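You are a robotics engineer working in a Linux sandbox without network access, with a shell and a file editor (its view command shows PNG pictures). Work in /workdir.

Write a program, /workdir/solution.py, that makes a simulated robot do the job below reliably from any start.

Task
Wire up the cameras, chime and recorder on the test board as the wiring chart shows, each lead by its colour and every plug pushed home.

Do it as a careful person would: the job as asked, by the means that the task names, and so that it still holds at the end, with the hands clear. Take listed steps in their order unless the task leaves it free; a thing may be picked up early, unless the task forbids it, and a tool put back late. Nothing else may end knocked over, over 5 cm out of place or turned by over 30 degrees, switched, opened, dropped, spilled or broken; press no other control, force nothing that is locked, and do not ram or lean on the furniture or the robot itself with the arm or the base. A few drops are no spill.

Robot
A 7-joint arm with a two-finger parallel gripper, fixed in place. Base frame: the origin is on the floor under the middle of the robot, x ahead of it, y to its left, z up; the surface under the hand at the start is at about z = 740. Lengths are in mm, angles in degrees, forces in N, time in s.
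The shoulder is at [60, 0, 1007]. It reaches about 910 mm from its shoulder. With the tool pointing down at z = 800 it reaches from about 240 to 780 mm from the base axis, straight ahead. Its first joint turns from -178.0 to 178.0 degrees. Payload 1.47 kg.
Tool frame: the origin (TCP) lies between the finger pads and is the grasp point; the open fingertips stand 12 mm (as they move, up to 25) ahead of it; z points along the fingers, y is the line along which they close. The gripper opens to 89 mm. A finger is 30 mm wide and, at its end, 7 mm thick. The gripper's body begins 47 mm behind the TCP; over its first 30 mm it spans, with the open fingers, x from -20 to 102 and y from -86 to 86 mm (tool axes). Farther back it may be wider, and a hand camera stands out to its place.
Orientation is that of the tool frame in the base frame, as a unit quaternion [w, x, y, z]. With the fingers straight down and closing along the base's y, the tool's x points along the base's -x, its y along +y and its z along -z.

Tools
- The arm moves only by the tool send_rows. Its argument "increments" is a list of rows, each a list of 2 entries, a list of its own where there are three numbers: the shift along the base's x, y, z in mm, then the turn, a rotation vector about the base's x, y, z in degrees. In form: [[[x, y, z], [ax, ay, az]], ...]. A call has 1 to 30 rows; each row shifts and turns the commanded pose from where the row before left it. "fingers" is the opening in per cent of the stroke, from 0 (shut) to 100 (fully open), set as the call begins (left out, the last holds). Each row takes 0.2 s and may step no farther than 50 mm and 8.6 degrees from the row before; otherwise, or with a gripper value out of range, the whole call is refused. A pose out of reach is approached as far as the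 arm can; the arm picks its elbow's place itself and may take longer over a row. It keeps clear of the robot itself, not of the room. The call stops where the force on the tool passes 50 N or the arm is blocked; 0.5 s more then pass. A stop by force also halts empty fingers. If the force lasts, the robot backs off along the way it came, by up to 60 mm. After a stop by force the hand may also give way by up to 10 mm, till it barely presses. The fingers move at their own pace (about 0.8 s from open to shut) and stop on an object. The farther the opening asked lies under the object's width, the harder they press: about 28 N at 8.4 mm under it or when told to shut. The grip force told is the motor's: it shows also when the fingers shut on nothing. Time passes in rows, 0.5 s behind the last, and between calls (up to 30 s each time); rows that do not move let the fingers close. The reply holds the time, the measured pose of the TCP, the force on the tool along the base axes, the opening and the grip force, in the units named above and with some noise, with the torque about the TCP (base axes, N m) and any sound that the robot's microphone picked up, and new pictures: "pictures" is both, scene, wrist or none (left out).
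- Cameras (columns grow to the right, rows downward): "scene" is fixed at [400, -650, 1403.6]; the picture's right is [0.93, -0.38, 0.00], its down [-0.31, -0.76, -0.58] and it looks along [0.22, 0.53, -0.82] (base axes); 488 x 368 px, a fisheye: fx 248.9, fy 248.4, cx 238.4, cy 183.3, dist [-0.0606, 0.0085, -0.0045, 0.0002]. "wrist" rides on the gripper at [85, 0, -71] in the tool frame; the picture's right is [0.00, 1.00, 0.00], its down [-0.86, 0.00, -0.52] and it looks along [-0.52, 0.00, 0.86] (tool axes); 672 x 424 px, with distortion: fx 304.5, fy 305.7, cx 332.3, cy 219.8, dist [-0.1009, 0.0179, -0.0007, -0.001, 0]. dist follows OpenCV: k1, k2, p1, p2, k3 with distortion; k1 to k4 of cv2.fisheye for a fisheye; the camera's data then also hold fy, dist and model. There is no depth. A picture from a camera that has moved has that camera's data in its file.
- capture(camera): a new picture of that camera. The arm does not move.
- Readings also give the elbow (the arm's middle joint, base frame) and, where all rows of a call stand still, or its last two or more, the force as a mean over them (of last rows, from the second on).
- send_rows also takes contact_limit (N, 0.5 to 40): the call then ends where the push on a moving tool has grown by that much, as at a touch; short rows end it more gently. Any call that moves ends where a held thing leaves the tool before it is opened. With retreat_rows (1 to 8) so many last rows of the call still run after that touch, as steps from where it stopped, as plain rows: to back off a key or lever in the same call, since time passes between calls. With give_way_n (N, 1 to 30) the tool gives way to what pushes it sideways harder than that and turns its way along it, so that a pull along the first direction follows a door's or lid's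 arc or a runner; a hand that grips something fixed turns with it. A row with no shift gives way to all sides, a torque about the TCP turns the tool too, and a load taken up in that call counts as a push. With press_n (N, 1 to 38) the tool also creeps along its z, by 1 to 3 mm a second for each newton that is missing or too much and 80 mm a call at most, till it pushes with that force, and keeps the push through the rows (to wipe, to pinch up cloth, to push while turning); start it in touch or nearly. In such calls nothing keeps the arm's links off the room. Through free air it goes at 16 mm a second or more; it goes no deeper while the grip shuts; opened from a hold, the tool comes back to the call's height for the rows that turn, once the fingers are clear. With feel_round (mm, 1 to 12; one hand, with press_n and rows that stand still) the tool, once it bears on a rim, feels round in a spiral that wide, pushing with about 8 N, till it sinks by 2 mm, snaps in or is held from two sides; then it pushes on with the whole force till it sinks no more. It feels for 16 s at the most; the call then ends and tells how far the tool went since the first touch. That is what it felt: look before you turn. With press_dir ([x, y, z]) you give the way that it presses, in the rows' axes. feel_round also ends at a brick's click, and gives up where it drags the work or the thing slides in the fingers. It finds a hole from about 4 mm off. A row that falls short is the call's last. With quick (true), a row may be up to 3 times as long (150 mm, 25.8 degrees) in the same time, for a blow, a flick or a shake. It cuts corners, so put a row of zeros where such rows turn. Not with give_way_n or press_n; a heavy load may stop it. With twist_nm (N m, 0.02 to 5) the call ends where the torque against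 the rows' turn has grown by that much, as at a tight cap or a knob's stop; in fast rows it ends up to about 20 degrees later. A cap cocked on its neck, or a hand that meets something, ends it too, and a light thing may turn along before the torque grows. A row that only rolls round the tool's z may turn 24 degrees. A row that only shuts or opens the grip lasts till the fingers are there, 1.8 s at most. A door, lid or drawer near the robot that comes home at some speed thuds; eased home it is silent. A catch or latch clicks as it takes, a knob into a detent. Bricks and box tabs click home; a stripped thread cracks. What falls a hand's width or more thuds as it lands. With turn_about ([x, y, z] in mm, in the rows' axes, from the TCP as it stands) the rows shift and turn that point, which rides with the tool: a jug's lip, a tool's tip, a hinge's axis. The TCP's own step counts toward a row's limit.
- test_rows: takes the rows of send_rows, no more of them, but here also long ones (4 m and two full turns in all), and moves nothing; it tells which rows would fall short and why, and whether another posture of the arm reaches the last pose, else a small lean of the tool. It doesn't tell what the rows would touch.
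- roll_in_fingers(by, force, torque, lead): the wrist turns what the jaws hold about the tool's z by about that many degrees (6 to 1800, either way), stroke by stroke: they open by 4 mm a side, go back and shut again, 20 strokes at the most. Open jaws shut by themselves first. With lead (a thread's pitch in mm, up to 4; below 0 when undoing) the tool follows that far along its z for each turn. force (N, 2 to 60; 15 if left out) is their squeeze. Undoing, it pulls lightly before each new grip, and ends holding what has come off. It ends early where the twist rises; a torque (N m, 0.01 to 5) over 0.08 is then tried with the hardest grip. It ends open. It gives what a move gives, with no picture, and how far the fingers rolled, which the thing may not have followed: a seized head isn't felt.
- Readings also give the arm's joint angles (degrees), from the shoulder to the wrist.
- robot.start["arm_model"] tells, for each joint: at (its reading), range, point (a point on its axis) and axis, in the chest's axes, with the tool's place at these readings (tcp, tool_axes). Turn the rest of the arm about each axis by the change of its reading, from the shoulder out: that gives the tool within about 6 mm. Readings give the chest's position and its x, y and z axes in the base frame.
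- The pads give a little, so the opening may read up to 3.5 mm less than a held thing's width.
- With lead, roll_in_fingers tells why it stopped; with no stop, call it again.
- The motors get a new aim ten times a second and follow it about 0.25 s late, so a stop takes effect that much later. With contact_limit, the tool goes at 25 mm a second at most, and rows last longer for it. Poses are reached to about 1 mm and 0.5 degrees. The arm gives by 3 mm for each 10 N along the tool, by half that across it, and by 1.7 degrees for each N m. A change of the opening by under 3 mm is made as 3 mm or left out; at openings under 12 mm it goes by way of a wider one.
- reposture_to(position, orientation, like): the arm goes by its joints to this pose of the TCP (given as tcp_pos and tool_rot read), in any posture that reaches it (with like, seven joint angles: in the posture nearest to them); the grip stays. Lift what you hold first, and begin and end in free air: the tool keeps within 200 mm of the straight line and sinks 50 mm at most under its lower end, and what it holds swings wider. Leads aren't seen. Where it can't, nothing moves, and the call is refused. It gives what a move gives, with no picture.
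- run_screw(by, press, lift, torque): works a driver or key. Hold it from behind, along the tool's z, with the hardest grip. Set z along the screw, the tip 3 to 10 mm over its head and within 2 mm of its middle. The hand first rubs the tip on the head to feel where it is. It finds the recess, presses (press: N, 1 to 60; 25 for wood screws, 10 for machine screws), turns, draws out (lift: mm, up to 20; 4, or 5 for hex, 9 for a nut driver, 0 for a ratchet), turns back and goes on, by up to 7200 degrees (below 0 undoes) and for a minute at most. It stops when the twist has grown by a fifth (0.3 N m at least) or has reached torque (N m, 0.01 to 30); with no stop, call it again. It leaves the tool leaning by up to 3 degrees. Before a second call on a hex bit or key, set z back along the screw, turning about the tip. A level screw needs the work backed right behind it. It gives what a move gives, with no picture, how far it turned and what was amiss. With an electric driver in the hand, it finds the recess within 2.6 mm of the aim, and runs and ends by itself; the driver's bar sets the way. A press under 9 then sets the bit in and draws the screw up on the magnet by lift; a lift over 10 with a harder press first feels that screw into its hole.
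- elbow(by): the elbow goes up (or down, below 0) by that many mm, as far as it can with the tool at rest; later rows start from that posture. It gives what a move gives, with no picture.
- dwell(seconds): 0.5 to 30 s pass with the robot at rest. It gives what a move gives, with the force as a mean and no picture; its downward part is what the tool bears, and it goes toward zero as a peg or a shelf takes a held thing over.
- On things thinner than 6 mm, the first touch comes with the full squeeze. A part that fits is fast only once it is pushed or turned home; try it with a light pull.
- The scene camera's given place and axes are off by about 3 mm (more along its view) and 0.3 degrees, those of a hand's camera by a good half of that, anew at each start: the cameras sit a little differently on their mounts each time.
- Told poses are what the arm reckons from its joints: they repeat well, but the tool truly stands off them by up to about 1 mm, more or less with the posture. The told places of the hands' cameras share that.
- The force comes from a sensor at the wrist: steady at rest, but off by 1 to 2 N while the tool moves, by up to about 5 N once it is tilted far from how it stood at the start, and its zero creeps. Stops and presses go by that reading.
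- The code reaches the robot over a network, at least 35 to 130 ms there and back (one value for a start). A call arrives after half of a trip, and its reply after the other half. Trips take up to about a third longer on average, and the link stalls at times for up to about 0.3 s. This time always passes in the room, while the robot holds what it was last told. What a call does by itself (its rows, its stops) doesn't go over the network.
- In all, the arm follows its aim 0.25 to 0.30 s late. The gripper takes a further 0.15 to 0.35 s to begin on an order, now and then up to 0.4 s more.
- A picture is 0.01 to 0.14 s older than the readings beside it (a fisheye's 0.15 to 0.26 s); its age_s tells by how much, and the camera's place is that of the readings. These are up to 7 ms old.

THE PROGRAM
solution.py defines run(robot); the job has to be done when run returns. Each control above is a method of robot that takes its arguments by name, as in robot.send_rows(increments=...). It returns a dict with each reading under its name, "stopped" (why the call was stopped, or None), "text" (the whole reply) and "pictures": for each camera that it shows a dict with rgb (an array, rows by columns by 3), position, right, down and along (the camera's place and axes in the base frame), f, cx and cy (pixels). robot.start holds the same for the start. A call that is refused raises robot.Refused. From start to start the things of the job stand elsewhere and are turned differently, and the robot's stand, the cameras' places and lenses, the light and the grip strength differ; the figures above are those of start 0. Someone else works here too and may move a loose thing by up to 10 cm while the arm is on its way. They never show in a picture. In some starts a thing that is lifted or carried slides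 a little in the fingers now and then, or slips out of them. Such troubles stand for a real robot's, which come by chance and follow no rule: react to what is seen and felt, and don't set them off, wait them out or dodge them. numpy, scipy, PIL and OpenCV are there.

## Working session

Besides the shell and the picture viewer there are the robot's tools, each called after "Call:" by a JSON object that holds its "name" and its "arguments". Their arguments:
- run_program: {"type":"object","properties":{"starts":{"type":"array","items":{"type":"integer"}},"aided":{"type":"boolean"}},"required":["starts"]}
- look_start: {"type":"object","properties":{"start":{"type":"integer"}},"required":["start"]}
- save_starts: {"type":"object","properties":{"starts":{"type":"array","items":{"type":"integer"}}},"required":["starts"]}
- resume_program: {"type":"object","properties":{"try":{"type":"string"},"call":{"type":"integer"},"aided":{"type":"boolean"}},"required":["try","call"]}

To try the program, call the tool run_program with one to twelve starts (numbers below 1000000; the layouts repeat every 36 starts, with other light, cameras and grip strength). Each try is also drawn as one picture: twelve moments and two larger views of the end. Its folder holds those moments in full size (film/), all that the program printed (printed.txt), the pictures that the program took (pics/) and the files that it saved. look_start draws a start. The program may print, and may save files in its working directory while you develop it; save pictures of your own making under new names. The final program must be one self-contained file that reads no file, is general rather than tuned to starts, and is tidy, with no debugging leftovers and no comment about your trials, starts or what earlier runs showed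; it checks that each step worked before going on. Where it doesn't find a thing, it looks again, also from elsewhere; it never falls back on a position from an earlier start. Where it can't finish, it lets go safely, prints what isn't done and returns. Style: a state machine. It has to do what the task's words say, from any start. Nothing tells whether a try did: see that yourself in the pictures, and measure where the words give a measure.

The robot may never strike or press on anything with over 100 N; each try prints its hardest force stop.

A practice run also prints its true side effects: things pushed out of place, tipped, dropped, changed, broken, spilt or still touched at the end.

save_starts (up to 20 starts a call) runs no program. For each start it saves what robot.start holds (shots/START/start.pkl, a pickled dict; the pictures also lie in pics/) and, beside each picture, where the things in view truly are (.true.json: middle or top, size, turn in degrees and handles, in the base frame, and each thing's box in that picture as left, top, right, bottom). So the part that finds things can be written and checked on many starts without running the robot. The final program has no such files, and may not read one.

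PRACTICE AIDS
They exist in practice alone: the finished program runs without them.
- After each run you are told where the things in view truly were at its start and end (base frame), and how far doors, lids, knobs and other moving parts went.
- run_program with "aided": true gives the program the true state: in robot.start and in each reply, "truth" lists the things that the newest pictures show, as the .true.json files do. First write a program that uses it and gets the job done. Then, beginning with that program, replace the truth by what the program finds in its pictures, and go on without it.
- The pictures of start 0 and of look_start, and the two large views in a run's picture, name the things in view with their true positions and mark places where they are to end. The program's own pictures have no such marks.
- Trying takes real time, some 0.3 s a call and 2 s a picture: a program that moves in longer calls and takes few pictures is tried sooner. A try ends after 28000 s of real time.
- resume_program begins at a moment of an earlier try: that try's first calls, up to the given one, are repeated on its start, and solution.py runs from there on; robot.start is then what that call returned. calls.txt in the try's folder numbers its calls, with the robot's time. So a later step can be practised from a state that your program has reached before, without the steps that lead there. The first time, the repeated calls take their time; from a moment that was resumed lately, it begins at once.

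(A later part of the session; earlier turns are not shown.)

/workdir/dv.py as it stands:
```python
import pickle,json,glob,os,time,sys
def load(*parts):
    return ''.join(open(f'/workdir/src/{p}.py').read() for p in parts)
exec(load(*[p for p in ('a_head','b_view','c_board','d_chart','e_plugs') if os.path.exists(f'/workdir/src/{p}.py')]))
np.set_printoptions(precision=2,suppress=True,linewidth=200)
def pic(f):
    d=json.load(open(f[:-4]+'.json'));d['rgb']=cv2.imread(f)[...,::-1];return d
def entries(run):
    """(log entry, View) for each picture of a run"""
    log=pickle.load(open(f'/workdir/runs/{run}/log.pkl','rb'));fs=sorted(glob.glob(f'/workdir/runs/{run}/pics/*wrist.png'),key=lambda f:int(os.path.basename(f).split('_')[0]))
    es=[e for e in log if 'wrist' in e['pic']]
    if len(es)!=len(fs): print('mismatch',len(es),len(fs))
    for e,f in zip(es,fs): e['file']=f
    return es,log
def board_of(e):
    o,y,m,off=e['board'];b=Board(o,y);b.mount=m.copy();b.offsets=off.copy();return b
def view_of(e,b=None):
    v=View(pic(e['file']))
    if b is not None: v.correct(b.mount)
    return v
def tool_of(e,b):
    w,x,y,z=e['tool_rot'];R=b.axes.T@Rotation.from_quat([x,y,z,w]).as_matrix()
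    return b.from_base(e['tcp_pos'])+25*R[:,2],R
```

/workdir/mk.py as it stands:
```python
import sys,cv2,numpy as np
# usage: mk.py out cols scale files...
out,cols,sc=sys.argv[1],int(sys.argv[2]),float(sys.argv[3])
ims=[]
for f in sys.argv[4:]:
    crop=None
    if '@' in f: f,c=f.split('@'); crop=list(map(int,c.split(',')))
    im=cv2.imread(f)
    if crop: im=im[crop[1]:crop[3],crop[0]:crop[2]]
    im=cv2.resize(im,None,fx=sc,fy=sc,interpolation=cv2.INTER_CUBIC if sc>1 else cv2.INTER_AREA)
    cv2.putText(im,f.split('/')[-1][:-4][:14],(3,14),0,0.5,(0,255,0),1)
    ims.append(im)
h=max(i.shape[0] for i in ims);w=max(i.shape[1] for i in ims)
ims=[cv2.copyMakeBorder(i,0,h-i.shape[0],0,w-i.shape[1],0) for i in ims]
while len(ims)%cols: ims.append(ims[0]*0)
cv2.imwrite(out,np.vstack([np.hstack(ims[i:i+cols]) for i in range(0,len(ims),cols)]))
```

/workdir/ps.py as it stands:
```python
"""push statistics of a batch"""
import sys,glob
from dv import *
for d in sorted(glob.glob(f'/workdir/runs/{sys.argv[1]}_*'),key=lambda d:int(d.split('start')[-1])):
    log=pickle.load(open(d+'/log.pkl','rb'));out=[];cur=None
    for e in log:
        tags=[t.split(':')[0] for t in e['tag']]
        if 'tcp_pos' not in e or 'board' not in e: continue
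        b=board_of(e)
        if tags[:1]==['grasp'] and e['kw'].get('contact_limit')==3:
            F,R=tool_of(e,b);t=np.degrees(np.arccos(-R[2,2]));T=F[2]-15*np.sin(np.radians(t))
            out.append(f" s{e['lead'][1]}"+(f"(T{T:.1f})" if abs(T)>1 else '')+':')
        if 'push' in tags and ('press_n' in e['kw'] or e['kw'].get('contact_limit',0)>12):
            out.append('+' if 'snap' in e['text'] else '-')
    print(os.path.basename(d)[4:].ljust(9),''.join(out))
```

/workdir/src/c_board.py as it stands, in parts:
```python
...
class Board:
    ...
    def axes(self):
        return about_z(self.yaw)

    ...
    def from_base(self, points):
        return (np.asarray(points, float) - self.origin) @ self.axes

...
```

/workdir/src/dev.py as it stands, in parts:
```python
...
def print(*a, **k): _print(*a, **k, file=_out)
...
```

Call:
{"name": "run_program", "arguments": {"starts": [0,2,4,10,16,32,36,38,40,52,68,46], "aided": true}}

```text
start 0: the program ran to its end; ended at 608 s after 193 calls; force stops 0; side effects: none; picture: runs/018_start0/film.png
truly, at the start (base frame, mm): black lead middle [208.0, 534.0, 750.0]; white lead middle [152.0, 478.0, 750.0]; red lead middle [357.0, 330.0, 750.0]; red usb plug middle [290.0, 425.0, 752.0], turned 45.0 degrees; red round plug middle [262.0, 396.0, 753.0], turned 45.0 degrees; blue lead middle [563.0, 183.0, 751.0]; blue network plug middle [494.0, 279.0, 754.0], turned 45.0 degrees; blue network plug middle [466.0, 251.0, 754.0], turned 45.0 degrees; yellow lead middle [506.0, 126.0, 751.0]; yellow network plug middle [437.0, 222.0, 754.0], turned 45.0 degrees; yellow network plug middle [409.0, 194.0, 754.0], turned 45.0 degrees; test board middle [387.0, 406.0, 799.0], turned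 -45.0 degrees; light switch rocker middle [378.0, 802.0, 1193.0], turned to 7.0 degrees (shut -7.0, open 7.0)
truly, at the end (base frame, mm): black lead middle [276.0, 535.0, 768.0]; black usb plug middle [383.0, 498.0, 786.0], turned -45.0 degrees; black small usb plug middle [212.0, 669.0, 786.0], turned -45.0 degrees; white lead middle [246.0, 478.0, 766.0]; white usb plug middle [357.0, 524.0, 786.0], turned -45.0 degrees; white small usb plug middle [286.0, 594.0, 786.0], turned -45.0 degrees; red lead middle [415.0, 359.0, 767.0]; red usb plug middle [409.0, 471.0, 786.0], turned -45.0 degrees; red round plug middle [466.0, 415.0, 786.0], turned -46.0 degrees; blue lead middle [579.0, 253.0, 765.0]; blue network plug middle [502.0, 383.0, 786.0], turned -45.0 degrees; blue network plug middle [661.0, 224.0, 786.0], turned -45.0 degrees; yellow lead middle [547.0, 236.0, 767.0]; yellow network plug middle [534.0, 352.0, 786.0], turned -45.0 degrees; yellow network plug middle [597.0, 288.0, 786.0], turned -45.0 degrees; test board middle [396.0, 415.0, 799.0], turned -45.0 degrees
truly, parts that move: light switch rocker turns from -7 (shut) to 7 (open) degrees: 7 at the start, 7 to 7 on the way, 7 at the end
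order 0 push 0
wired 10 {'find_board': 1, 'hover': 14, 'grasp': 10, 'lay_down': 0, 'reseat': 0, 'resight': 0, 'recover': 0}

start 2: the program ran to its end; ended at 578 s after 184 calls; force stops 0; side effects: none; picture: runs/018_start2/film.png
truly, at the start (base frame, mm): black lead middle [278.0, 612.0, 750.0]; black usb plug middle [214.0, 708.0, 752.0], turned 43.0 degrees; black small usb plug middle [185.0, 681.0, 752.0], turned 43.0 degrees; white lead middle [219.0, 557.0, 750.0]; white usb plug middle [155.0, 654.0, 752.0], turned 43.0 degrees; white small usb plug middle [126.0, 626.0, 752.0], turned 43.0 degrees; red lead middle [420.0, 402.0, 750.0]; red usb plug middle [356.0, 499.0, 752.0], turned 43.0 degrees; red round plug middle [327.0, 472.0, 753.0], turned 43.0 degrees; blue lead middle [620.0, 248.0, 751.0]; blue network plug middle [554.0, 347.0, 754.0], turned 43.0 degrees; blue network plug middle [525.0, 319.0, 754.0], turned 43.0 degrees; yellow lead middle [561.0, 193.0, 751.0]; yellow network plug middle [496.0, 292.0, 754.0], turned 43.0 degrees; yellow network plug middle [467.0, 264.0, 754.0], turned 43.0 degrees
truly, at the end (base frame, mm): black lead middle [343.0, 605.0, 768.0]; black usb plug middle [453.0, 569.0, 786.0], turned -45.0 degrees; black small usb plug middle [282.0, 739.0, 786.0], turned -44.0 degrees; white lead middle [317.0, 549.0, 767.0]; white usb plug middle [427.0, 595.0, 786.0], turned -45.0 degrees; white small usb plug middle [356.0, 666.0, 786.0], turned -45.0 degrees; red lead middle [485.0, 431.0, 767.0]; red usb plug middle [479.0, 543.0, 786.0], turned -45.0 degrees; red round plug middle [537.0, 486.0, 786.0], turned -46.0 degrees; blue lead middle [649.0, 323.0, 765.0]; blue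 network plug middle [573.0, 454.0, 786.0], turned -45.0 degrees; blue network plug middle [731.0, 295.0, 786.0], turned -45.0 degrees; yellow lead middle [565.0, 303.0, 765.0]; yellow network plug middle [667.0, 359.0, 786.0], turned -45.0 degrees; yellow network plug middle [604.0, 423.0, 786.0], turned -45.0 degrees; test board middle [466.0, 486.0, 799.0], turned -45.0 degrees
order 1 push 1
wired 10 {'find_board': 1, 'hover': 12, 'grasp': 10, 'lay_down': 0, 'reseat': 0, 'resight': 0, 'recover': 0}

start 4: the program ran to its end; ended at 688 s after 239 calls; force stops 0; side effects: none; picture: runs/018_start4/film.png
truly, at the start (base frame, mm): black lead middle [366.0, 490.0, 750.0]; black usb plug middle [299.0, 585.0, 752.0], turned 45.0 degrees; black small usb plug middle [271.0, 557.0, 752.0], turned 45.0 degrees; white lead middle [309.0, 434.0, 750.0]; white usb plug middle [243.0, 529.0, 752.0], turned 45.0 degrees; white small usb plug middle [214.0, 500.0, 752.0], turned 45.0 degrees; red lead middle [514.0, 285.0, 750.0]; red usb plug middle [447.0, 380.0, 752.0], turned 45.0 degrees; red round plug middle [419.0, 352.0, 753.0], turned 45.0 degrees; blue lead middle [719.0, 137.0, 751.0]; blue network plug middle [650.0, 233.0, 754.0], turned 45.0 degrees; blue network plug middle [622.0, 205.0, 754.0], turned 45.0 degrees; yellow lead middle [662.0, 80.0, 751.0]; yellow network plug middle [594.0, 177.0, 754.0], turned 45.0 degrees; yellow network plug middle [565.0, 149.0, 754.0], turned 45.0 degrees; test board middle [545.0, 360.0, 799.0], turned -45.0 degrees
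truly, at the end (base frame, mm): black lead middle [445.0, 502.0, 768.0]; black usb plug middle [556.0, 466.0, 786.0], turned -45.0 degrees; black small usb plug middle [385.0, 637.0, 786.0], turned -44.0 degrees; white lead middle [419.0, 447.0, 767.0]; white usb plug middle [530.0, 493.0, 786.0], turned -45.0 degrees; white small usb plug middle [459.0, 563.0, 786.0], turned -45.0 degrees; red lead middle [587.0, 328.0, 767.0]; red usb plug middle [582.0, 440.0, 786.0], turned -45.0 degrees; red round plug middle [639.0, 383.0, 786.0], turned -46.0 degrees; blue lead middle [686.0, 201.0, 765.0]; blue network plug middle [834.0, 193.0, 786.0], turned -45.0 degrees; blue network plug middle [675.0, 351.0, 786.0], turned -45.0 degrees; yellow lead middle [680.0, 94.0, 751.0]; yellow network plug middle [601.0, 175.0, 754.0], turned 41.0 degrees; yellow network plug middle [587.0, 168.0, 754.0], turned 44.0 degrees; test board middle [569.0, 383.0, 799.0], turned -45.0 degrees
truly, parts that move: light switch rocker turns from -7 (shut) to 7 (open) degrees: 7 at the start, 7 to 7 on the way, 7 at the end
order 2 push 2
wired 8 {'find_board': 1, 'hover': 80, 'grasp': 8, 'lay_down': 0, 'reseat': 0, 'resight': 0, 'recover': 0}

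start 10: the program ran to its end; ended at 614 s after 190 calls; force stops 0; side effects: none; picture: runs/018_start10/film.png
truly, at the start (base frame, mm): black lead middle [288.0, 510.0, 750.0]; black usb plug middle [222.0, 606.0, 752.0], turned 44.0 degrees; black small usb plug middle [194.0, 578.0, 752.0], turned 44.0 degrees; white lead middle [231.0, 454.0, 750.0]; white usb plug middle [165.0, 550.0, 752.0], turned 44.0 degrees; red lead middle [434.0, 302.0, 750.0]; red usb plug middle [368.0, 399.0, 752.0], turned 44.0 degrees; red round plug middle [339.0, 371.0, 753.0], turned 44.0 degrees; blue lead middle [636.0, 152.0, 751.0]; blue network plug middle [569.0, 249.0, 754.0], turned 44.0 degrees; blue network plug middle [540.0, 221.0, 754.0], turned 44.0 degrees; yellow lead middle [579.0, 96.0, 751.0]; yellow network plug middle [512.0, 194.0, 754.0], turned 44.0 degrees; yellow network plug middle [483.0, 166.0, 754.0], turned 44.0 degrees
truly, at the end (base frame, mm): black lead middle [361.0, 513.0, 768.0]; black usb plug middle [473.0, 478.0, 786.0], turned -45.0 degrees; black small usb plug middle [302.0, 649.0, 786.0], turned -44.0 degrees; white lead middle [337.0, 459.0, 766.0]; white usb plug middle [447.0, 504.0, 786.0], turned -45.0 degrees; white small usb plug middle [376.0, 575.0, 786.0], turned -45.0 degrees; red lead middle [505.0, 340.0, 767.0]; red usb plug middle [500.0, 452.0, 786.0], turned -45.0 degrees; red round plug middle [557.0, 395.0, 786.0], turned -45.0 degrees; blue lead middle [623.0, 230.0, 768.0]; blue network plug middle [593.0, 363.0, 786.0], turned -45.0 degrees; blue network plug middle [751.0, 204.0, 786.0], turned -45.0 degrees; yellow lead middle [586.0, 212.0, 765.0]; yellow network plug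 middle [688.0, 268.0, 786.0], turned -45.0 degrees; yellow network plug middle [624.0, 332.0, 786.0], turned -45.0 degrees; test board middle [486.0, 395.0, 799.0], turned -45.0 degrees
truly, parts that move: light switch rocker turns from -7 (shut) to 7 (open) degrees: 7 at the start, 7 to 7 on the way, 7 at the end
order 3 push 0
wired 10 {'find_board': 1, 'hover': 12, 'grasp': 10, 'lay_down': 0, 'reseat': 0, 'resight': 0, 'recover': 0}

start 16: the program ran to its end; ended at 616 s after 203 calls; force stops 0; side effects: none; picture: runs/018_start16/film.png
truly, at the start (base frame, mm): black lead middle [262.0, 618.0, 750.0]; white lead middle [203.0, 563.0, 750.0]; red lead middle [404.0, 408.0, 750.0]; red usb plug middle [340.0, 506.0, 752.0], turned 43.0 degrees; red round plug middle [311.0, 478.0, 753.0], turned 43.0 degrees; blue lead middle [603.0, 254.0, 751.0]; blue network plug middle [538.0, 353.0, 754.0], turned 43.0 degrees; blue network plug middle [509.0, 325.0, 754.0], turned 43.0 degrees; yellow lead middle [545.0, 199.0, 751.0]; yellow network plug middle [480.0, 298.0, 754.0], turned 43.0 degrees; yellow network plug middle [451.0, 271.0, 754.0], turned 43.0 degrees; test board middle [436.0, 483.0, 799.0], turned -47.0 degrees
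truly, at the end (base frame, mm): black lead middle [331.0, 615.0, 768.0]; black usb plug middle [443.0, 579.0, 786.0], turned -45.0 degrees; black small usb plug middle [272.0, 750.0, 786.0], turned -44.0 degrees; white lead middle [306.0, 560.0, 766.0]; white usb plug middle [416.0, 606.0, 786.0], turned -45.0 degrees; white small usb plug middle [346.0, 676.0, 786.0], turned -45.0 degrees; red lead middle [474.0, 441.0, 767.0]; red usb plug middle [469.0, 553.0, 786.0], turned -45.0 degrees; red round plug middle [526.0, 496.0, 786.0], turned -45.0 degrees; blue lead middle [493.0, 337.0, 758.0]; blue network plug middle [419.0, 361.0, 755.0], turned 33.0 degrees; blue network plug middle [562.0, 464.0, 786.0], turned -45.0 degrees; yellow lead middle [534.0, 351.0, 771.0]; yellow network plug middle [592.0, 433.0, 785.0], turned -49.0 degrees; yellow network plug middle [657.0, 369.0, 786.0], turned -45.0 degrees; test board middle [456.0, 496.0, 799.0], turned -45.0 degrees
truly, parts that move: light switch rocker turns from -7 (shut) to 7 (open) degrees: 7 at the start, 7 to 7 on the way, 7 at the end
order 4 push 1
wired 9 {'find_board': 1, 'hover': 15, 'grasp': 11, 'lay_down': 2, 'reseat': 0, 'resight': 2, 'recover': 0}

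start 32: the program ran to its end; ended at 702 s after 241 calls; force stops 0; side effects: none; picture: runs/018_start32/film.png
truly, at the start (base frame, mm): black lead middle [197.0, 625.0, 750.0]; white lead middle [139.0, 570.0, 750.0]; red lead middle [341.0, 417.0, 750.0]; red usb plug middle [276.0, 513.0, 752.0], turned 44.0 degrees; red round plug middle [247.0, 486.0, 753.0], turned 44.0 degrees; blue lead middle [542.0, 265.0, 751.0]; blue network plug middle [476.0, 363.0, 754.0], turned 44.0 degrees; blue network plug middle [447.0, 335.0, 754.0], turned 44.0 degrees; yellow lead middle [485.0, 210.0, 751.0]; yellow network plug middle [418.0, 308.0, 754.0], turned 44.0 degrees; yellow network plug middle [389.0, 280.0, 754.0], turned 44.0 degrees; test board middle [373.0, 492.0, 799.0], turned -46.0 degrees
truly, at the end (base frame, mm): black lead middle [261.0, 617.0, 768.0]; black usb plug middle [371.0, 581.0, 786.0], turned -45.0 degrees; black small usb plug middle [199.0, 751.0, 786.0], turned -44.0 degrees; white lead middle [234.0, 561.0, 766.0]; white usb plug middle [344.0, 607.0, 786.0], turned -45.0 degrees; white small usb plug middle [273.0, 678.0, 786.0], turned -45.0 degrees; red lead middle [402.0, 443.0, 767.0]; red usb plug middle [397.0, 555.0, 786.0], turned -45.0 degrees; red round plug middle [454.0, 498.0, 786.0], turned -46.0 degrees; blue lead middle [492.0, 321.0, 767.0]; blue network plug middle [647.0, 307.0, 786.0], turned -49.0 degrees; blue network plug middle [490.0, 466.0, 786.0], turned -45.0 degrees; yellow lead middle [485.0, 223.0, 751.0]; yellow network plug middle [465.0, 318.0, 754.0], turned 39.0 degrees; yellow network plug middle [395.0, 318.0, 755.0], turned 37.0 degrees; test board middle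 [384.0, 498.0, 799.0], turned -45.0 degrees
order 5 push 2
wired 8 {'find_board': 2, 'hover': 20, 'grasp': 13, 'lay_down': 2, 'reseat': 0, 'resight': 2, 'recover': 0}

start 36: the program ran to its end; ended at 565 s after 182 calls; force stops 0; side effects: none; picture: runs/018_start36/film.png
truly, at the start (base frame, mm): black lead middle [208.0, 534.0, 750.0]; black usb plug middle [141.0, 629.0, 752.0], turned 45.0 degrees; black small usb plug middle [113.0, 600.0, 752.0], turned 45.0 degrees; white lead middle [152.0, 478.0, 750.0]; white usb plug middle [84.0, 572.0, 752.0], turned 45.0 degrees; white small usb plug middle [56.0, 544.0, 752.0], turned 45.0 degrees; red lead middle [357.0, 330.0, 750.0]; red usb plug middle [290.0, 425.0, 752.0], turned 45.0 degrees; red round plug middle [262.0, 396.0, 753.0], turned 45.0 degrees; blue lead middle [563.0, 183.0, 751.0]; blue network plug middle [494.0, 279.0, 754.0], turned 45.0 degrees; blue network plug middle [466.0, 251.0, 754.0], turned 45.0 degrees; yellow lead middle [506.0, 126.0, 751.0]; yellow network plug middle [437.0, 222.0, 754.0], turned 45.0 degrees; yellow network plug middle [409.0, 194.0, 754.0], turned 45.0 degrees; test board middle [387.0, 406.0, 799.0], turned -45.0 degrees
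truly, at the end (base frame, mm): black lead middle [273.0, 534.0, 768.0]; black usb plug middle [383.0, 498.0, 786.0], turned -45.0 degrees; black small usb plug middle [212.0, 668.0, 786.0], turned -45.0 degrees; white lead middle [246.0, 478.0, 766.0]; white usb plug middle [357.0, 524.0, 786.0], turned -45.0 degrees; white small usb plug middle [286.0, 594.0, 786.0], turned -45.0 degrees; red lead middle [414.0, 359.0, 767.0]; red usb plug middle [409.0, 471.0, 786.0], turned -45.0 degrees; red round plug middle [467.0, 414.0, 786.0], turned -45.0 degrees; blue lead middle [580.0, 253.0, 765.0]; blue network plug middle [502.0, 383.0, 786.0], turned -45.0 degrees; blue network plug middle [661.0, 224.0, 786.0], turned -45.0 degrees; yellow lead middle [547.0, 236.0, 767.0]; yellow network plug middle [534.0, 351.0, 786.0], turned -45.0 degrees; yellow network plug middle [597.0, 288.0, 786.0], turned -45.0 degrees; test board middle [396.0, 415.0, 799.0], turned -45.0 degrees
order 0 push 1
wired 10 {'find_board': 1, 'hover': 13, 'grasp': 10, 'lay_down': 0, 'reseat': 0, 'resight': 0, 'recover': 0}

start 38: the program ran to its end; ended at 581 s after 194 calls; force stops 0; side effects: none; picture: runs/018_start38/film.png
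truly, at the start (base frame, mm): black lead middle [278.0, 612.0, 750.0]; black usb plug middle [214.0, 708.0, 752.0], turned 43.0 degrees; white lead middle [219.0, 557.0, 750.0]; white usb plug middle [155.0, 654.0, 752.0], turned 43.0 degrees; white small usb plug middle [126.0, 626.0, 752.0], turned 43.0 degrees; red lead middle [420.0, 402.0, 750.0]; red usb plug middle [356.0, 499.0, 752.0], turned 43.0 degrees; red round plug middle [327.0, 472.0, 753.0], turned 43.0 degrees; blue lead middle [620.0, 248.0, 751.0]; blue network plug middle [554.0, 347.0, 754.0], turned 43.0 degrees; blue network plug middle [525.0, 319.0, 754.0], turned 43.0 degrees; yellow lead middle [561.0, 193.0, 751.0]; yellow network plug middle [496.0, 292.0, 754.0], turned 43.0 degrees; yellow network plug middle [467.0, 264.0, 754.0], turned 43.0 degrees; test board middle [452.0, 477.0, 799.0], turned -47.0 degrees
truly, at the end (base frame, mm): black lead middle [345.0, 604.0, 767.0]; black usb plug middle [454.0, 568.0, 786.0], turned -46.0 degrees; black small usb plug middle [283.0, 738.0, 786.0], turned -43.0 degrees; white lead middle [318.0, 548.0, 767.0]; white usb plug middle [428.0, 594.0, 786.0], turned -45.0 degrees; white small usb plug middle [357.0, 665.0, 786.0], turned -45.0 degrees; red lead middle [485.0, 430.0, 767.0]; red usb plug middle [480.0, 542.0, 786.0], turned -45.0 degrees; red round plug middle [538.0, 485.0, 786.0], turned -45.0 degrees; blue lead middle [649.0, 321.0, 766.0]; blue network plug middle [574.0, 453.0, 786.0], turned -45.0 degrees; blue network plug middle [732.0, 295.0, 786.0], turned -45.0 degrees; yellow lead middle [566.0, 303.0, 765.0]; yellow network plug middle [668.0, 358.0, 786.0], turned -45.0 degrees; yellow network plug middle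 [604.0, 422.0, 786.0], turned -45.0 degrees; test board middle [467.0, 485.0, 799.0], turned -45.0 degrees
order 1 push 2
wired 10 {'find_board': 1, 'hover': 12, 'grasp': 10, 'lay_down': 0, 'reseat': 0, 'resight': 0, 'recover': 0}

start 40: the program ran to its end; ended at 565 s after 202 calls; force stops 0; side effects: none; picture: runs/018_start40/film.png
truly, at the start (base frame, mm): black lead middle [366.0, 490.0, 750.0]; black usb plug middle [299.0, 585.0, 752.0], turned 45.0 degrees; black small usb plug middle [271.0, 557.0, 752.0], turned 45.0 degrees; white lead middle [309.0, 434.0, 750.0]; white usb plug middle [243.0, 529.0, 752.0], turned 45.0 degrees; white small usb plug middle [214.0, 500.0, 752.0], turned 45.0 degrees; red lead middle [514.0, 285.0, 750.0]; red usb plug middle [447.0, 380.0, 752.0], turned 45.0 degrees; red round plug middle [419.0, 352.0, 753.0], turned 45.0 degrees; blue lead middle [719.0, 137.0, 751.0]; blue network plug middle [650.0, 233.0, 754.0], turned 45.0 degrees; blue network plug middle [622.0, 205.0, 754.0], turned 45.0 degrees; yellow lead middle [662.0, 80.0, 751.0]; yellow network plug middle [594.0, 177.0, 754.0], turned 45.0 degrees; yellow network plug middle [565.0, 149.0, 754.0], turned 45.0 degrees; test board middle [545.0, 360.0, 799.0], turned -45.0 degrees
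truly, at the end (base frame, mm): black lead middle [448.0, 502.0, 768.0]; black usb plug middle [556.0, 466.0, 786.0], turned -45.0 degrees; black small usb plug middle [385.0, 636.0, 786.0], turned -43.0 degrees; white lead middle [419.0, 447.0, 767.0]; white usb plug middle [530.0, 492.0, 786.0], turned -45.0 degrees; white small usb plug middle [459.0, 563.0, 786.0], turned -45.0 degrees; red lead middle [588.0, 328.0, 767.0]; red usb plug middle [582.0, 440.0, 786.0], turned -45.0 degrees; red round plug middle [640.0, 383.0, 786.0], turned -45.0 degrees; blue lead middle [686.0, 201.0, 766.0]; blue network plug middle [834.0, 192.0, 786.0], turned -45.0 degrees; blue network plug middle [676.0, 351.0, 786.0], turned -45.0 degrees; yellow lead middle [681.0, 95.0, 751.0]; yellow network plug middle [599.0, 176.0, 754.0], turned 54.0 degrees; yellow network plug middle [585.0, 164.0, 754.0], turned 49.0 degrees; test board middle [569.0, 383.0, 799.0], turned -45.0 degrees
truly, parts that move: light switch rocker turns from -7 (shut) to 7 (open) degrees: 7 at the start, 7 to 7 on the way, 7 at the end
order 2 push 0
wired 8 {'find_board': 1, 'hover': 16, 'grasp': 12, 'lay_down': 0, 'reseat': 0, 'resight': 0, 'recover': 0}

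start 52: the program ran to its end; ended at 565 s after 182 calls; force stops 0; side effects: none; picture: runs/018_start52/film.png
truly, at the start (base frame, mm): black lead middle [262.0, 618.0, 750.0]; black usb plug middle [198.0, 715.0, 752.0], turned 43.0 degrees; black small usb plug middle [169.0, 688.0, 752.0], turned 43.0 degrees; white lead middle [203.0, 563.0, 750.0]; white usb plug middle [140.0, 660.0, 752.0], turned 43.0 degrees; white small usb plug middle [111.0, 633.0, 752.0], turned 43.0 degrees; red lead middle [404.0, 408.0, 750.0]; red usb plug middle [340.0, 506.0, 752.0], turned 43.0 degrees; red round plug middle [311.0, 478.0, 753.0], turned 43.0 degrees; blue lead middle [603.0, 254.0, 751.0]; blue network plug middle [538.0, 353.0, 754.0], turned 43.0 degrees; blue network plug middle [509.0, 325.0, 754.0], turned 43.0 degrees; yellow lead middle [545.0, 199.0, 751.0]; yellow network plug middle [480.0, 298.0, 754.0], turned 43.0 degrees; yellow network plug middle [451.0, 271.0, 754.0], turned 43.0 degrees
truly, at the end (base frame, mm): black lead middle [332.0, 614.0, 768.0]; black usb plug middle [444.0, 579.0, 786.0], turned -45.0 degrees; black small usb plug middle [273.0, 749.0, 786.0], turned -44.0 degrees; white lead middle [307.0, 559.0, 766.0]; white usb plug middle [417.0, 605.0, 786.0], turned -45.0 degrees; white small usb plug middle [347.0, 675.0, 786.0], turned -45.0 degrees; red lead middle [476.0, 438.0, 766.0]; red usb plug middle [470.0, 551.0, 786.0], turned -41.0 degrees; red round plug middle [527.0, 495.0, 786.0], turned -46.0 degrees; blue lead middle [593.0, 330.0, 768.0]; blue network plug middle [563.0, 463.0, 786.0], turned -45.0 degrees; blue network plug middle [722.0, 305.0, 786.0], turned -45.0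 degrees; yellow lead middle [556.0, 313.0, 765.0]; yellow network plug middle [658.0, 369.0, 786.0], turned -45.0 degrees; yellow network plug middle [594.0, 432.0, 786.0], turned -45.0 degrees; test board middle [457.0, 495.0, 799.0], turned -45.0 degrees
truly, parts that move: light switch rocker turns from -7 (shut) to 7 (open) degrees: 7 at the start, 7 to 7 on the way, 7 at the end
order 3 push 1
wired 10 {'find_board': 1, 'hover': 12, 'grasp': 10, 'lay_down': 0, 'reseat': 0, 'resight': 0, 'recover': 0}

start 68: the program ran to its end; ended at 808 s after 278 calls; force stops 0; side effects: none; picture: runs/018_start68/film.png
truly, at the start (base frame, mm): black lead middle [197.0, 625.0, 750.0]; black usb plug middle [132.0, 721.0, 752.0], turned 44.0 degrees; white lead middle [139.0, 570.0, 750.0]; red lead middle [341.0, 417.0, 750.0]; red usb plug middle [276.0, 513.0, 752.0], turned 44.0 degrees; red round plug middle [247.0, 486.0, 753.0], turned 44.0 degrees; blue lead middle [542.0, 265.0, 751.0]; blue network plug middle [476.0, 363.0, 754.0], turned 44.0 degrees; blue network plug middle [447.0, 335.0, 754.0], turned 44.0 degrees; yellow lead middle [485.0, 210.0, 751.0]; yellow network plug middle [418.0, 308.0, 754.0], turned 44.0 degrees; yellow network plug middle [389.0, 280.0, 754.0], turned 44.0 degrees; test board middle [373.0, 492.0, 799.0], turned -46.0 degrees
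truly, at the end (base frame, mm): black lead middle [260.0, 619.0, 768.0]; black usb plug middle [369.0, 582.0, 786.0], turned -45.0 degrees; black small usb plug middle [198.0, 753.0, 786.0], turned -44.0 degrees; white lead middle [231.0, 564.0, 766.0]; white usb plug middle [343.0, 608.0, 786.0], turned -45.0 degrees; white small usb plug middle [272.0, 679.0, 786.0], turned -45.0 degrees; red lead middle [400.0, 444.0, 767.0]; red usb plug middle [395.0, 556.0, 786.0], turned -45.0 degrees; red round plug middle [453.0, 499.0, 786.0], turned -45.0 degrees; blue lead middle [503.0, 313.0, 764.0]; blue network plug middle [647.0, 308.0, 786.0], turned -45.0 degrees; blue network plug middle [489.0, 467.0, 786.0], turned -45.0 degrees; yellow lead middle [516.0, 316.0, 771.0]; yellow network plug middle [519.0, 434.0, 786.0], turned -42.0 degrees; yellow network plug middle [584.0, 372.0, 786.0], turned -45.0 degrees; test board middle [382.0, 499.0, 799.0], turned -45.0 degrees
truly, parts that move: light switch rocker turns from -7 (shut) to 7 (open) degrees: 7 at the start, 7 to 7 on the way, 7 at the end
order 4 push 2
wired 10 {'find_board': 3, 'hover': 14, 'grasp': 11, 'lay_down': 1, 'reseat': 0, 'resight': 1, 'recover': 1}

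start 46: the program ran to its end; ended at 576 s after 210 calls; force stops 0; side effects: none; picture: runs/018_start46/film.png
truly, at the start (base frame, mm): black lead middle [288.0, 510.0, 750.0]; black usb plug middle [222.0, 606.0, 752.0], turned 44.0 degrees; black small usb plug middle [194.0, 578.0, 752.0], turned 44.0 degrees; white lead middle [231.0, 454.0, 750.0]; white usb plug middle [165.0, 550.0, 752.0], turned 44.0 degrees; white small usb plug middle [137.0, 522.0, 752.0], turned 44.0 degrees; red lead middle [434.0, 302.0, 750.0]; red usb plug middle [368.0, 399.0, 752.0], turned 44.0 degrees; red round plug middle [339.0, 371.0, 753.0], turned 44.0 degrees; blue lead middle [636.0, 152.0, 751.0]; blue network plug middle [569.0, 249.0, 754.0], turned 44.0 degrees; blue network plug middle [540.0, 221.0, 754.0], turned 44.0 degrees; yellow lead middle [579.0, 96.0, 751.0]; yellow network plug middle [512.0, 194.0, 754.0], turned 44.0 degrees; yellow network plug middle [483.0, 166.0, 754.0], turned 44.0 degrees
truly, at the end (base frame, mm): black lead middle [362.0, 515.0, 768.0]; black usb plug middle [473.0, 479.0, 786.0], turned -45.0 degrees; black small usb plug middle [302.0, 649.0, 786.0], turned -45.0 degrees; white lead middle [336.0, 459.0, 766.0]; white usb plug middle [447.0, 505.0, 786.0], turned -45.0 degrees; white small usb plug middle [376.0, 575.0, 786.0], turned -45.0 degrees; red lead middle [505.0, 340.0, 767.0]; red usb plug middle [499.0, 452.0, 786.0], turned -45.0 degrees; red round plug middle [556.0, 395.0, 786.0], turned -46.0 degrees; blue lead middle [602.0, 212.0, 766.0]; blue network plug middle [751.0, 205.0, 786.0], turned -46.0 degrees; blue network plug middle [592.0, 363.0, 786.0], turned -45.0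 degrees; yellow lead middle [630.0, 101.0, 751.0]; yellow network plug middle [571.0, 210.0, 754.0], turned 32.0 degrees; yellow network plug middle [564.0, 187.0, 754.0], turned 24.0 degrees; test board middle [486.0, 395.0, 799.0], turned -45.0 degrees
order 5 push 0
wired 8 {'find_board': 1, 'hover': 19, 'grasp': 13, 'lay_down': 1, 'reseat': 0, 'resight': 1, 'recover': 0}
```

```bash
cd /workdir && python ps.py 018 > tmp/ps.txt; for s in 0 2 4 10 16 32 36 38 40 46 52 68; do echo "$(grep VARIANT runs/018_start$s/dev.txt | cut -c9-) $(grep "^start$s " tmp/ps.txt)"; done | sort -k4,4; python - <<'E'
from dv import *
import subprocess
fs=[]
for run in ('018_start0','018_start2','018_start10'):
    es,log=entries(run)
    ns={e['n']:i for i,e in enumerate(log)}
    hv=[e for e in es if e['tag'] and e['tag'][0].startswith('hover') and e['lead'][0] in('blue','yellow') and any(t.startswith(('grasp')) for x in log[ns[e['n']]+1:ns[e['n']]+2] for t in x['tag'])]
    fs+=[e['file']+'@90,0,600,330' for e in hv[1:4]]+[es[-1]['file'] if 0 else [e for e in es if e['tag'] and e['tag'][0].startswith('inspect')][0]['file']+'@90,0,600,330']
subprocess.run(['python','mk.py','tmp/a.png','4','0.7']+fs)
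E
```

```text
order 0 push 0 start0     s3:-+- s0:-+- s4:-+- s5:-+- s2:-+- s1:-+- s6:-+- s9:-+- s7:-+- s8:-+-
order 2 push 0 start40    s3:-+- s0:+ s4:-+- s5:-+- s2:-+- s1:-+- s9:-+- s6:-+- s8(T9.3): s8(T10.4): s7(T11.1): s7(T11.0):
order 3 push 0 start10    s3:-+- s0:+ s4:-+- s5:-+- s2:-+- s1:-+- s9:--+- s6:-+- s8:-+- s7:-+-
order 5 push 0 start46    s3(T1.1):-+- s0(T1.1):-+- s4(T1.1):-+- s5:-+- s2:-+- s1:-+- s6(T1.2):-+- s9: s9(T1.5):---------+- s7(T12.0): s7(T11.8): s8(T12.0): s8(T11.7):
order 0 push 1 start36    s3:-+ s0:-+ s4:-+ s5:-+ s2:-+ s1:-+ s6:-+ s9:-+ s7:-+ s8:-+
order 1 push 1 start2     s3:-+ s0:-+- s4:-+ s5:-+ s2:-+ s1:-+ s6:-+ s9:-+ s8:-+ s7:-+
order 3 push 1 start52    s3(T1.4):-+ s0(T1.2):+ s4(T1.3):+ s5:-+ s2(T1.5):-+ s1(T1.3):-+ s9(T1.1):-+ s6(T1.2):-+ s8(T1.2):-+ s7(T1.1):-+
order 4 push 1 start16    s3(T2.1):-+ s0(T1.4):-+- s4:-+ s5:-+ s2:-+ s1:+ s7:-+ s8:-+ s6:-+ s9: s9(T2.6):
order 1 push 2 start38    s3:-+- s0:+ s4:-+- s5:-+- s2:-+- s1:+ s6:-----+ s9:-+- s8:-+- s7:-+-
order 2 push 2 start4     s3:-+- s0:+ s4:-+- s5:-+- s2:-+- s1:-+- s9:-+- s6:-+-
order 4 push 2 start68    s3(T1.7):+ s0(T1.6):+ s4(T1.4):-+- s5(T1.3):-+- s2(T1.7):-+- s1(T1.5):-+- s7:-+- s8:-+- s6:-+- s9:----- s9:-+-
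order 5 push 2 start32    s3(T-1.1):-+- s0(T-1.1):+ s4(T-1.0):-+- s5:-+- s2(T-1.1):-+- s1:-+- s6:-+- s9: s9(T1.4):--+- s7(T11.7): s7(T11.7): s8(T11.5): s8(T6.4):
```

View /workdir/tmp/a.png

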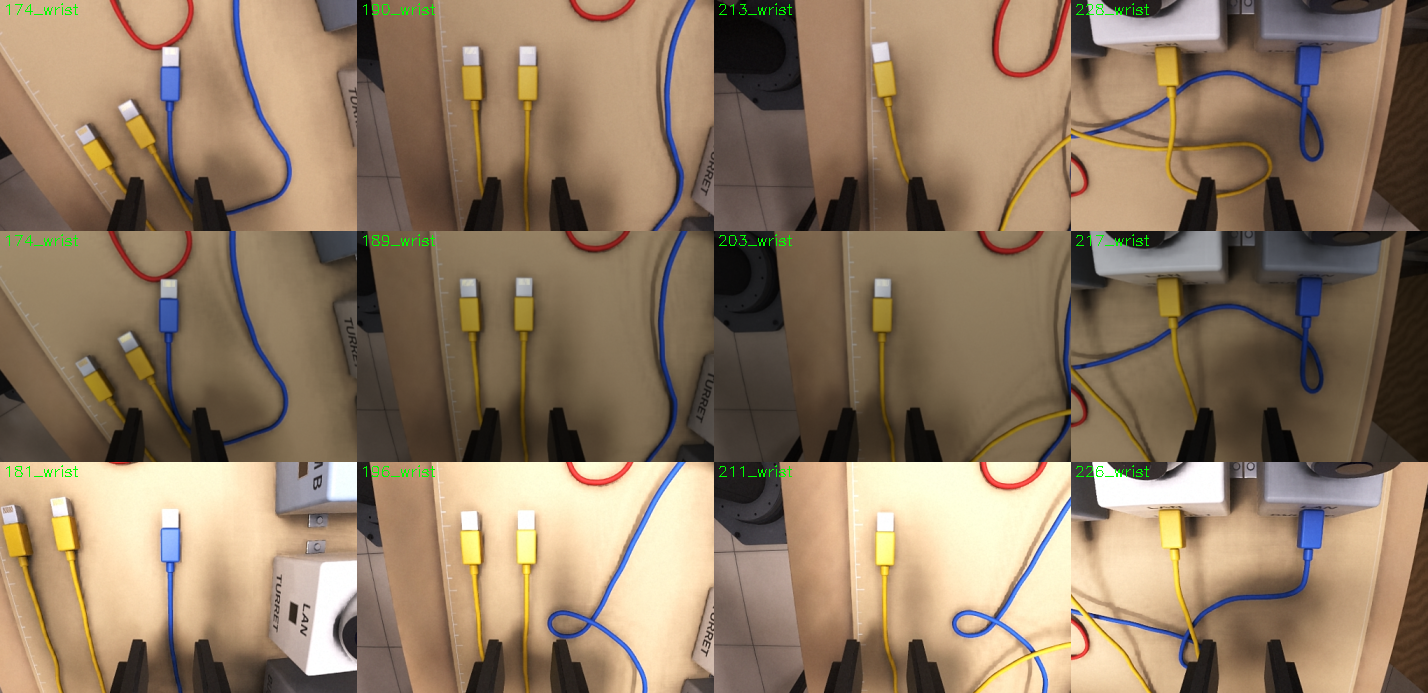

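```bash
cd /workdir && cat > pd.py <<'E'
"""push details: pd.py RUN sockets..."""
import sys
from dv import *
log=pickle.load(open(f'/workdir/runs/{sys.argv[1]}/log.pkl','rb'));S=list(map(int,sys.argv[2:]));prev=None
for e in log:
    tags=[t.split(':')[0] for t in e['tag']]
    if 'tcp_pos' not in e or 'board' not in e: continue
    if 'push' in tags and e['lead'][1] in S:
        b=board_of(e)
        def pose(e):
            F,R=tool_of(e,b);h,ro,p=Rotation.from_matrix(R@np.diag([1.,-1,-1])).as_euler('ZXY',degrees=True);return F,np.array([h,-p,ro])
        if 'push' not in [t.split(':')[0] for t in prev['tag']]:
            F0,A0=pose(prev);print(' s',e['lead'][1],'from',F0.round(1),A0.round(1),'home v %.1f'%(-2.5-15*np.cos(np.radians(A0[1]))))
        F,A=pose(e);k=e['kw']
        print('   #%d %.1fs'%(e['n'],e['time']-prev['time']),{a[:5]:b for a,b in k.items() if a in('press_n','contact_limit','give_way_n','feel_round')},'d',(F-F0).round(1),'v%.1f'%F[1],(A-A0).round(1),'f',(b.axes.T@e['wrist_force']).round(),'SNAP' if 'snap' in e['text'] else '', 'POP' if 'pop' in e['text'] else '', (e['stopped'] or '')[18:40])
    prev=e
E
python pd.py 018_start2 0 9 5; python pd.py 018_start52 4 0 9;python pd.py 018_start16 0; python pd.py 018_start0 0 9 5; python pd.py 018_start10 9; grep -h "GRASP blue s9" runs/018_start{0,2,36,38}/dev.txt | cut -c1-110;  grep -h "GRASP yellow s[78]" runs/018_start{0,2,36,38}/dev.txt | cut -c1-110
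```

```text
 s 0 from [-308.4  -27.1   36.2] [90.3 13.   0.1] home v -17.1
   #67 17.5s {'press': 11, 'feel_': 3} d [1.  7.7 0.9] v-19.5 [ 0.4 -0.4  1.6] f [-5. -9.  1.]   
   #68 1.9s {'conta': 22, 'give_': 2.5} d [ 1.  11.7  0.6] v-15.4 [ 0.2 -1.4  0. ] f [  0. -27.   4.] SNAP  
   #69 1.3s {'press': 1} d [ 1.1 11.6  0.2] v-15.5 [ 0.4 -0.   0.5] f [-9.  2. -3.]   
 s 5 from [ 51.5 -30.5  32. ] [89.9  3.  -0.1] home v -17.5
   #94 17.6s {'press': 11, 'feel_': 3} d [ 0.5 10.   0.6] v-20.4 [-0.1 -0.2 -1. ] f [ 2. -7.  3.]   
   #95 2.4s {'conta': 22, 'give_': 2.5} d [ 0.4 16.1 -0.3] v-14.3 [-0.1 -1.4  0.1] f [ 0. -1.  2.] SNAP  the force on the tool 
 s 9 from [323.1 -33.7  35.5] [89.9 11.7 -0.1] home v -17.2
   #148 17.7s {'press': 11, 'feel_': 3} d [ 0.9 13.8 -0.3] v-19.9 [-0.1 -0.2  0.5] f [ 1. -6. -1.]   
   #149 2.3s {'conta': 22, 'give_': 2.5} d [ 0.9 19.4  0.1] v-14.3 [-0.4 -1.   0.3] f [-0. -2.  1.] SNAP  the force on the tool 
 s 0 from [-308.   -27.1   39.3] [89.8 14.3  0.1] home v -17.0
   #68 16.5s {'press': 11, 'feel_': 3} d [-0.9 10.1 -1.1] v-16.9 [ 0.3 -0.8 -1.3] f [-0. -0.  0.] SNAP  it sank and bears agai
 s 4 from [-29.7 -30.4  34.1] [90.1  3.1  0.2] home v -17.5
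   #80 16.5s {'press': 11, 'feel_': 3} d [-0.6 12.8  1.2] v-17.6 [-0.2 -0.5 -0.3] f [ 0. -0. -1.] SNAP  it sank and bears agai
 s 9 from [322.5 -33.2  36. ] [90.3 12.2  0. ] home v -17.2
   #132 17.7s {'press': 11, 'feel_': 3} d [ 0.  12.7  1. ] v-20.5 [-0.6 -1.  -0.8] f [-0. -9. -1.]   
   #133 2.1s {'conta': 22, 'give_': 2.5} d [ 0.4 16.8  1.3] v-16.3 [-0.2 -1.8  0.7] f [-1. -6.  2.] SNAP  the force on the tool 
 s 0 from [-308.4  -25.4   39.4] [89.7 15.3 -0.2] home v -17.0
   #69 17.4s {'press': 11, 'feel_': 3} d [ 1.1  5.9 -2.3] v-19.5 [ 0.2 -0.9  1.6] f [-1. -7. -1.]   
   #70 1.9s {'conta': 22, 'give_': 2.5} d [ 1.3 10.3 -1.6] v-15.1 [ 0.2 -1.6  0.4] f [  3. -22.   3.] SNAP  
   #71 1.2s {'press': 1} d [ 1.2  9.8 -2.2] v-15.6 [ 0.6 -0.6  0.7] f [-5. -0. -3.]   
 s 0 from [-308.7  -27.    35.1] [90.   4.8  0.1] home v -17.4
   #61 17.5s {'press': 11, 'feel_': 3} d [-0.7  6.1  0.9] v-20.9 [-0.3 -0.4 -0.4] f [ 2. -8.  1.]   
   #62 1.4s {'press': 20} d [-0.9  9.4  1.3] v-17.7 [-0.2 -1.2 -0.5] f [  6. -19.   4.] SNAP  
   #63 1.3s {'press': 1} d [-0.8  9.5  1. ] v-17.6 [-0.3 -0.  -0.4] f [ 1.  1. -5.]   
 s 5 from [ 51.2 -30.7  32.9] [90.3  2.8  0.1] home v -17.5
   #89 17.7s {'press': 11, 'feel_': 3} d [-0.3  9.3  0.1] v-21.4 [-0.1 -0.1  0.3] f [-0. -7.  1.]   
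   #90 1.4s {'press': 20} d [-0.4 13.5  0.2] v-17.2 [-0.1 -1.2 -0.1] f [ -0. -20.   6.] SNAP  
   #91 1.3s {'press': 1} d [-0.3 13.5 -0.2] v-17.1 [-0.1 -0.1 -0.2] f [ 1.  1. -3.]   
 s 9 from [323.2 -32.6  35.7] [89.7 11.9 -0. ] home v -17.2
   #147 17.7s {'press': 11, 'feel_': 3} d [-0.6 12.5 -0.2] v-20.0 [-0.2 -0.2 -1.5] f [ 2. -6. -0.]   
   #148 1.5s {'press': 20} d [-0.6 16.8  0.1] v-15.8 [ 0.1 -0.8  0.1] f [ -3. -19.   4.] SNAP  
   #149 1.2s {'press': 1} d [-0.5 16.9 -0.2] v-15.7 [-0.3 -0.  -0.7] f [ 5.  1. -5.]   
 s 9 from [323.3 -33.4  35. ] [90.2 11.6 -0.1] home v -17.2
   #135 10.4s {'press': 11, 'feel_': 3} d [ 0.  11.8  0.7] v-21.6 [ 0.6 -0.3  1. ] f [-1. -1.  0.]   it sank and bears agai
   #136 1.4s {'press': 20} d [ 0.1 12.8  1.1] v-20.6 [ 0.8 -1.3  1.3] f [-10. -22.   7.]   
   #137 1.7s {'press': 20} d [ 0.1 16.8  0.4] v-16.7 [0.3 0.1 1.4] f [ -6. -21.   4.] SNAP  
   #138 1.3s {'press': 1} d [-0.2 16.7  0.2] v-16.8 [0.1 1.1 0.9] f [ 3.  1. -2.]   
== hover -> GRASP blue s9 gap=-1.2 plug=('network', [147.3, -121.4], np.float64(151.1), np.float64(0.95)) tilt
== hover -> GRASP blue s9 gap=-0.8 plug=('network', [147.2, -121.3], np.float64(151.3), np.float64(0.95)) tilt
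== hover -> GRASP blue s9 gap=-1.3 plug=('network', [147.4, -120.0], np.float64(152.7), np.float64(0.95)) tilt
== hover -> GRASP blue s9 gap=0.0 plug=('network', [146.9, -123.5], np.float64(150.6), np.float64(0.95)) tilt=
== hover -> GRASP yellow s7 gap=-1.1 plug=('network', [168.3, -157.3], np.float64(179.9), np.float64(0.91)) ti
== hover -> GRASP yellow s8 gap=-0.8 plug=('network', [127.6, -211.8], np.float64(188.8), np.float64(0.92)) ti
== hover -> GRASP yellow s8 gap=-0.7 plug=('network', [168.2, -158.2], np.float64(179.8), np.float64(0.91)) ti
== hover -> GRASP yellow s7 gap=-0.7 plug=('network', [169.1, -198.1], np.float64(179.5), np.float64(0.92)) ti
== hover -> GRASP yellow s7 gap=-0.7 plug=('network', [168.2, -157.2], np.float64(180.0), np.float64(0.91)) ti
== hover -> GRASP yellow s8 gap=-0.8 plug=('network', [128.7, -211.4], np.float64(187.8), np.float64(0.91)) ti
== hover -> GRASP yellow s8 gap=0.2 plug=('network', [167.5, -160.0], np.float64(178.7), np.float64(0.87)) til
== hover -> GRASP yellow s7 gap=-0.3 plug=('network', [167.8, -200.3], np.float64(179.0), np.float64(0.88)) ti
```

```bash
cd /workdir && grep -c "pop" runs/01[78]_*/dev.txt | grep -v ":0"; grep -h -o "heard.*" runs/01[78]_*/dev.txt | cut -c1-50 | sort | uniq -c; python - <<'E'
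from dv import *
log=pickle.load(open('runs/018_start52/log.pkl','rb'))
print([t for e in log if e.get('truth') for t in e['truth'] if 'red usb' in t['name']][-1])
for e in log:
    for t in e.get('truth') or []:
        if 'red usb' in t['name'] and 'board' in e and e['n']>75 and e['pic']:
            b=board_of(e);print(e['n'],e['tag'][0],e['lead'],(b.from_base(t['middle'])).round(1),{k:v for k,v in t.items() if k.startswith('turn')})
E
```

```text
runs/017_start22/dev.txt:1
      1 heard: pop stops so far: 1, the hardest at 50 N
     65 heard: snap
      1 heard: snap row 10: LIM; the commanded pose now li
      1 heard: snap row 11: LIM; the commanded pose now li
    122 heard: snap row 3: it sank and bears again, or is 
      6 heard: snap row 7: LIM; the commanded pose now lie
     20 heard: snap row 8: LIM; the commanded pose now lie
      6 heard: snap row 9: LIM; the commanded pose now lie
      8 heard: snap stops so far: 1, the hardest at 50 N r
{'name': 'red usb plug', 'centre': [470.0, 551.0, 786.0], 'size': [16.0, 9.0, 43.0], 'yaw': -41.0, 'tilt': 91, 'foot_top_z': [781.0, 791.0]}Traceback (most recent call last):
  File "<stdin>", line 7, in <module>
KeyError: 'middle'
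```

```bash
cd /workdir && cat > tr.py <<'E'
"""tr.py RUN 'name' : truth of a plug along a run"""
import sys
from dv import *
log=pickle.load(open(f'runs/{sys.argv[1]}/log.pkl','rb'));last=None
for e in log:
    if e['pic'] and 'board' in e and e['n']>31:
        b=board_of(e);r=[(b.from_base(t['centre']).round(0).tolist(),round(t['yaw']-b.yaw),t.get('tilt')) for t in e.get('truth') or [] if sys.argv[2] in t['name']]
        if r and r!=last: print(e['n'],e['tag'][0],e['lead'],r);last=r
E
python tr.py 018_start52 'red usb'; python tr.py 018_start38 'black small'; python tr.py 018_start2 'black small'; python tr.py 018_start0 'black small'; python pd.py 018_start38 0 6;  python pd.py 018_start68 9
```

```text
32 sweep:738 (None, None) [([-82.0, -116.0, 5.0], 90, 90)]
50 check:856 ('black', 3) [([-82.0, -116.0, 6.0], 89, 91)]
83 check:856 ('red', 4) [([-31.0, -12.0, 39.0], 0, 90)]
96 check:856 ('red', 5) [([-29.0, -12.0, 39.0], 2, 91)]
109 check:856 ('white', 2) [([-29.0, -12.0, 39.0], 3, 91)]
150 check:856 ('blue', 6) [([-29.0, -12.0, 39.0], 4, 91)]
34 sweep:738 (None, None) [([-332.0, -117.0, 4.0], 90, 90)]
51 check:856 ('black', 3) [([-318.0, -115.0, 4.0], 93, 90)]
71 check:856 ('black', 0) [([-308.0, -12.0, 39.0], 1, 88)]
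100 hover:765 ('white', 5) [([-308.0, -13.0, 38.0], 2, 90)]
114 hover:765 ('white', 2) [([-308.0, -13.0, 38.0], 2, 91)]
32 sweep:738 (None, None) [([-330.0, -117.0, 4.0], 90, 90)]
50 check:856 ('black', 3) [([-317.0, -116.0, 4.0], 93, 90)]
72 check:856 ('black', 0) [([-308.0, -13.0, 38.0], 1, 91)]
34 sweep:738 (None, None) [([-332.0, -119.0, 4.0], 91, 90)]
51 check:856 ('black', 3) [([-311.0, -117.0, 4.0], 96, 90)]
66 check:856 ('black', 0) [([-309.0, -12.0, 38.0], 0, 90)]
173 sweep:738 ('yellow', 7) [([-309.0, -12.0, 38.0], 0, 91)]
 s 0 from [-309.6  -27.2   36.2] [90.1 13.1  0.1] home v -17.1
   #68 14.0s {'press': 11, 'feel_': 3} d [ 2.  11.2  1.7] v-16.0 [ 0.2 -1.   0. ] f [-0.  1. -1.] SNAP  it sank and bears agai
 s 6 from [ 99.9 -33.3  31.7] [90.   3.1 -0. ] home v -17.5
   #135 17.7s {'press': 11, 'feel_': 3} d [ 0.  10.2  0.5] v-23.0 [-0.  -0.7  0.4] f [-1. -9.  1.]   
   #136 2.2s {'press': 20, 'give_': 2.5} d [ 0.2 11.4  0.6] v-21.9 [-0.3 -0.7  0.1] f [ -1. -17.   1.]   
   #137 2.2s {'press': 24, 'give_': 2.5} d [ 0.1 11.7  0.3] v-21.6 [-0.6  0.2 -0.1] f [ -1. -24.   2.]   
   #138 2.2s {'press': 27, 'give_': 2.5} d [-0.2 12.9  0. ] v-20.3 [-0.9  3.3 -0.2] f [ -1. -26.   1.]   
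   #139 1.3s {'press': 1} d [-0.2 13.1  0.3] v-20.1 [-1.   4.6 -0.3] f [ 2. -2. -6.]   
 s 6 from [101.2 -33.5  31.5] [89.7  3.1 -0. ] home v -17.5
   #142 6.1s {'press': 25, 'feel_': 3} d [-1.1 17.1  3. ] v-16.4 [-0.  -1.  -0.3] f [-1. -2.  0.] SNAP  it sank and bears agai
 s 9 from [324.3 -35.3  34.8] [90.1 11.7  0.1] home v -17.2
   #214 14.6s {'press': 11, 'feel_': 3} d [-3.1  8.2  1.2] v-27.2 [-3.9 -0.2 -4.4] f [-2.  0. -1.]   it sank and bears agai
   #215 2.3s {'press': 20, 'give_': 2.5} d [-3.3  8.6  1.7] v-26.7 [-4.3 -1.7 -4.1] f [ -3. -21.   3.]   
   #216 2.2s {'press': 24, 'give_': 2.5} d [-3.2 11.4  0.3] v-24.0 [-4.9  0.5 -4.5] f [ -1. -21.  -2.]   
   #217 2.2s {'press': 27, 'give_': 2.5} d [-2.7 15.  -0.4] v-20.3 [-4.4  3.8 -4.8] f [ -1. -26.  -2.]   
   #218 1.3s {'press': 1} d [-3.  15.2 -0.1] v-20.1 [-4.3  5.1 -5. ] f [  6.   1. -10.]   
 s 9 from [321.5 -32.8  34.1] [90.  11.7  0. ] home v -17.2
   #267 6.6s {'press': 11, 'feel_': 3} d [ 1.9 11.3 -2.6] v-21.5 [-0.2  0.2 -1. ] f [ 0. -1. -1.]   it sank and bears agai
   #268 2.2s {'press': 20, 'give_': 2.5} d [ 2.  17.4 -2. ] v-15.4 [-0.2 -1.1 -0.8] f [ -2. -21.   3.] SNAP  
   #269 1.3s {'press': 1} d [ 1.9 17.3 -2.2] v-15.5 [-0.2 -0.3 -1. ] f [ 1. -2. -7.]   
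```

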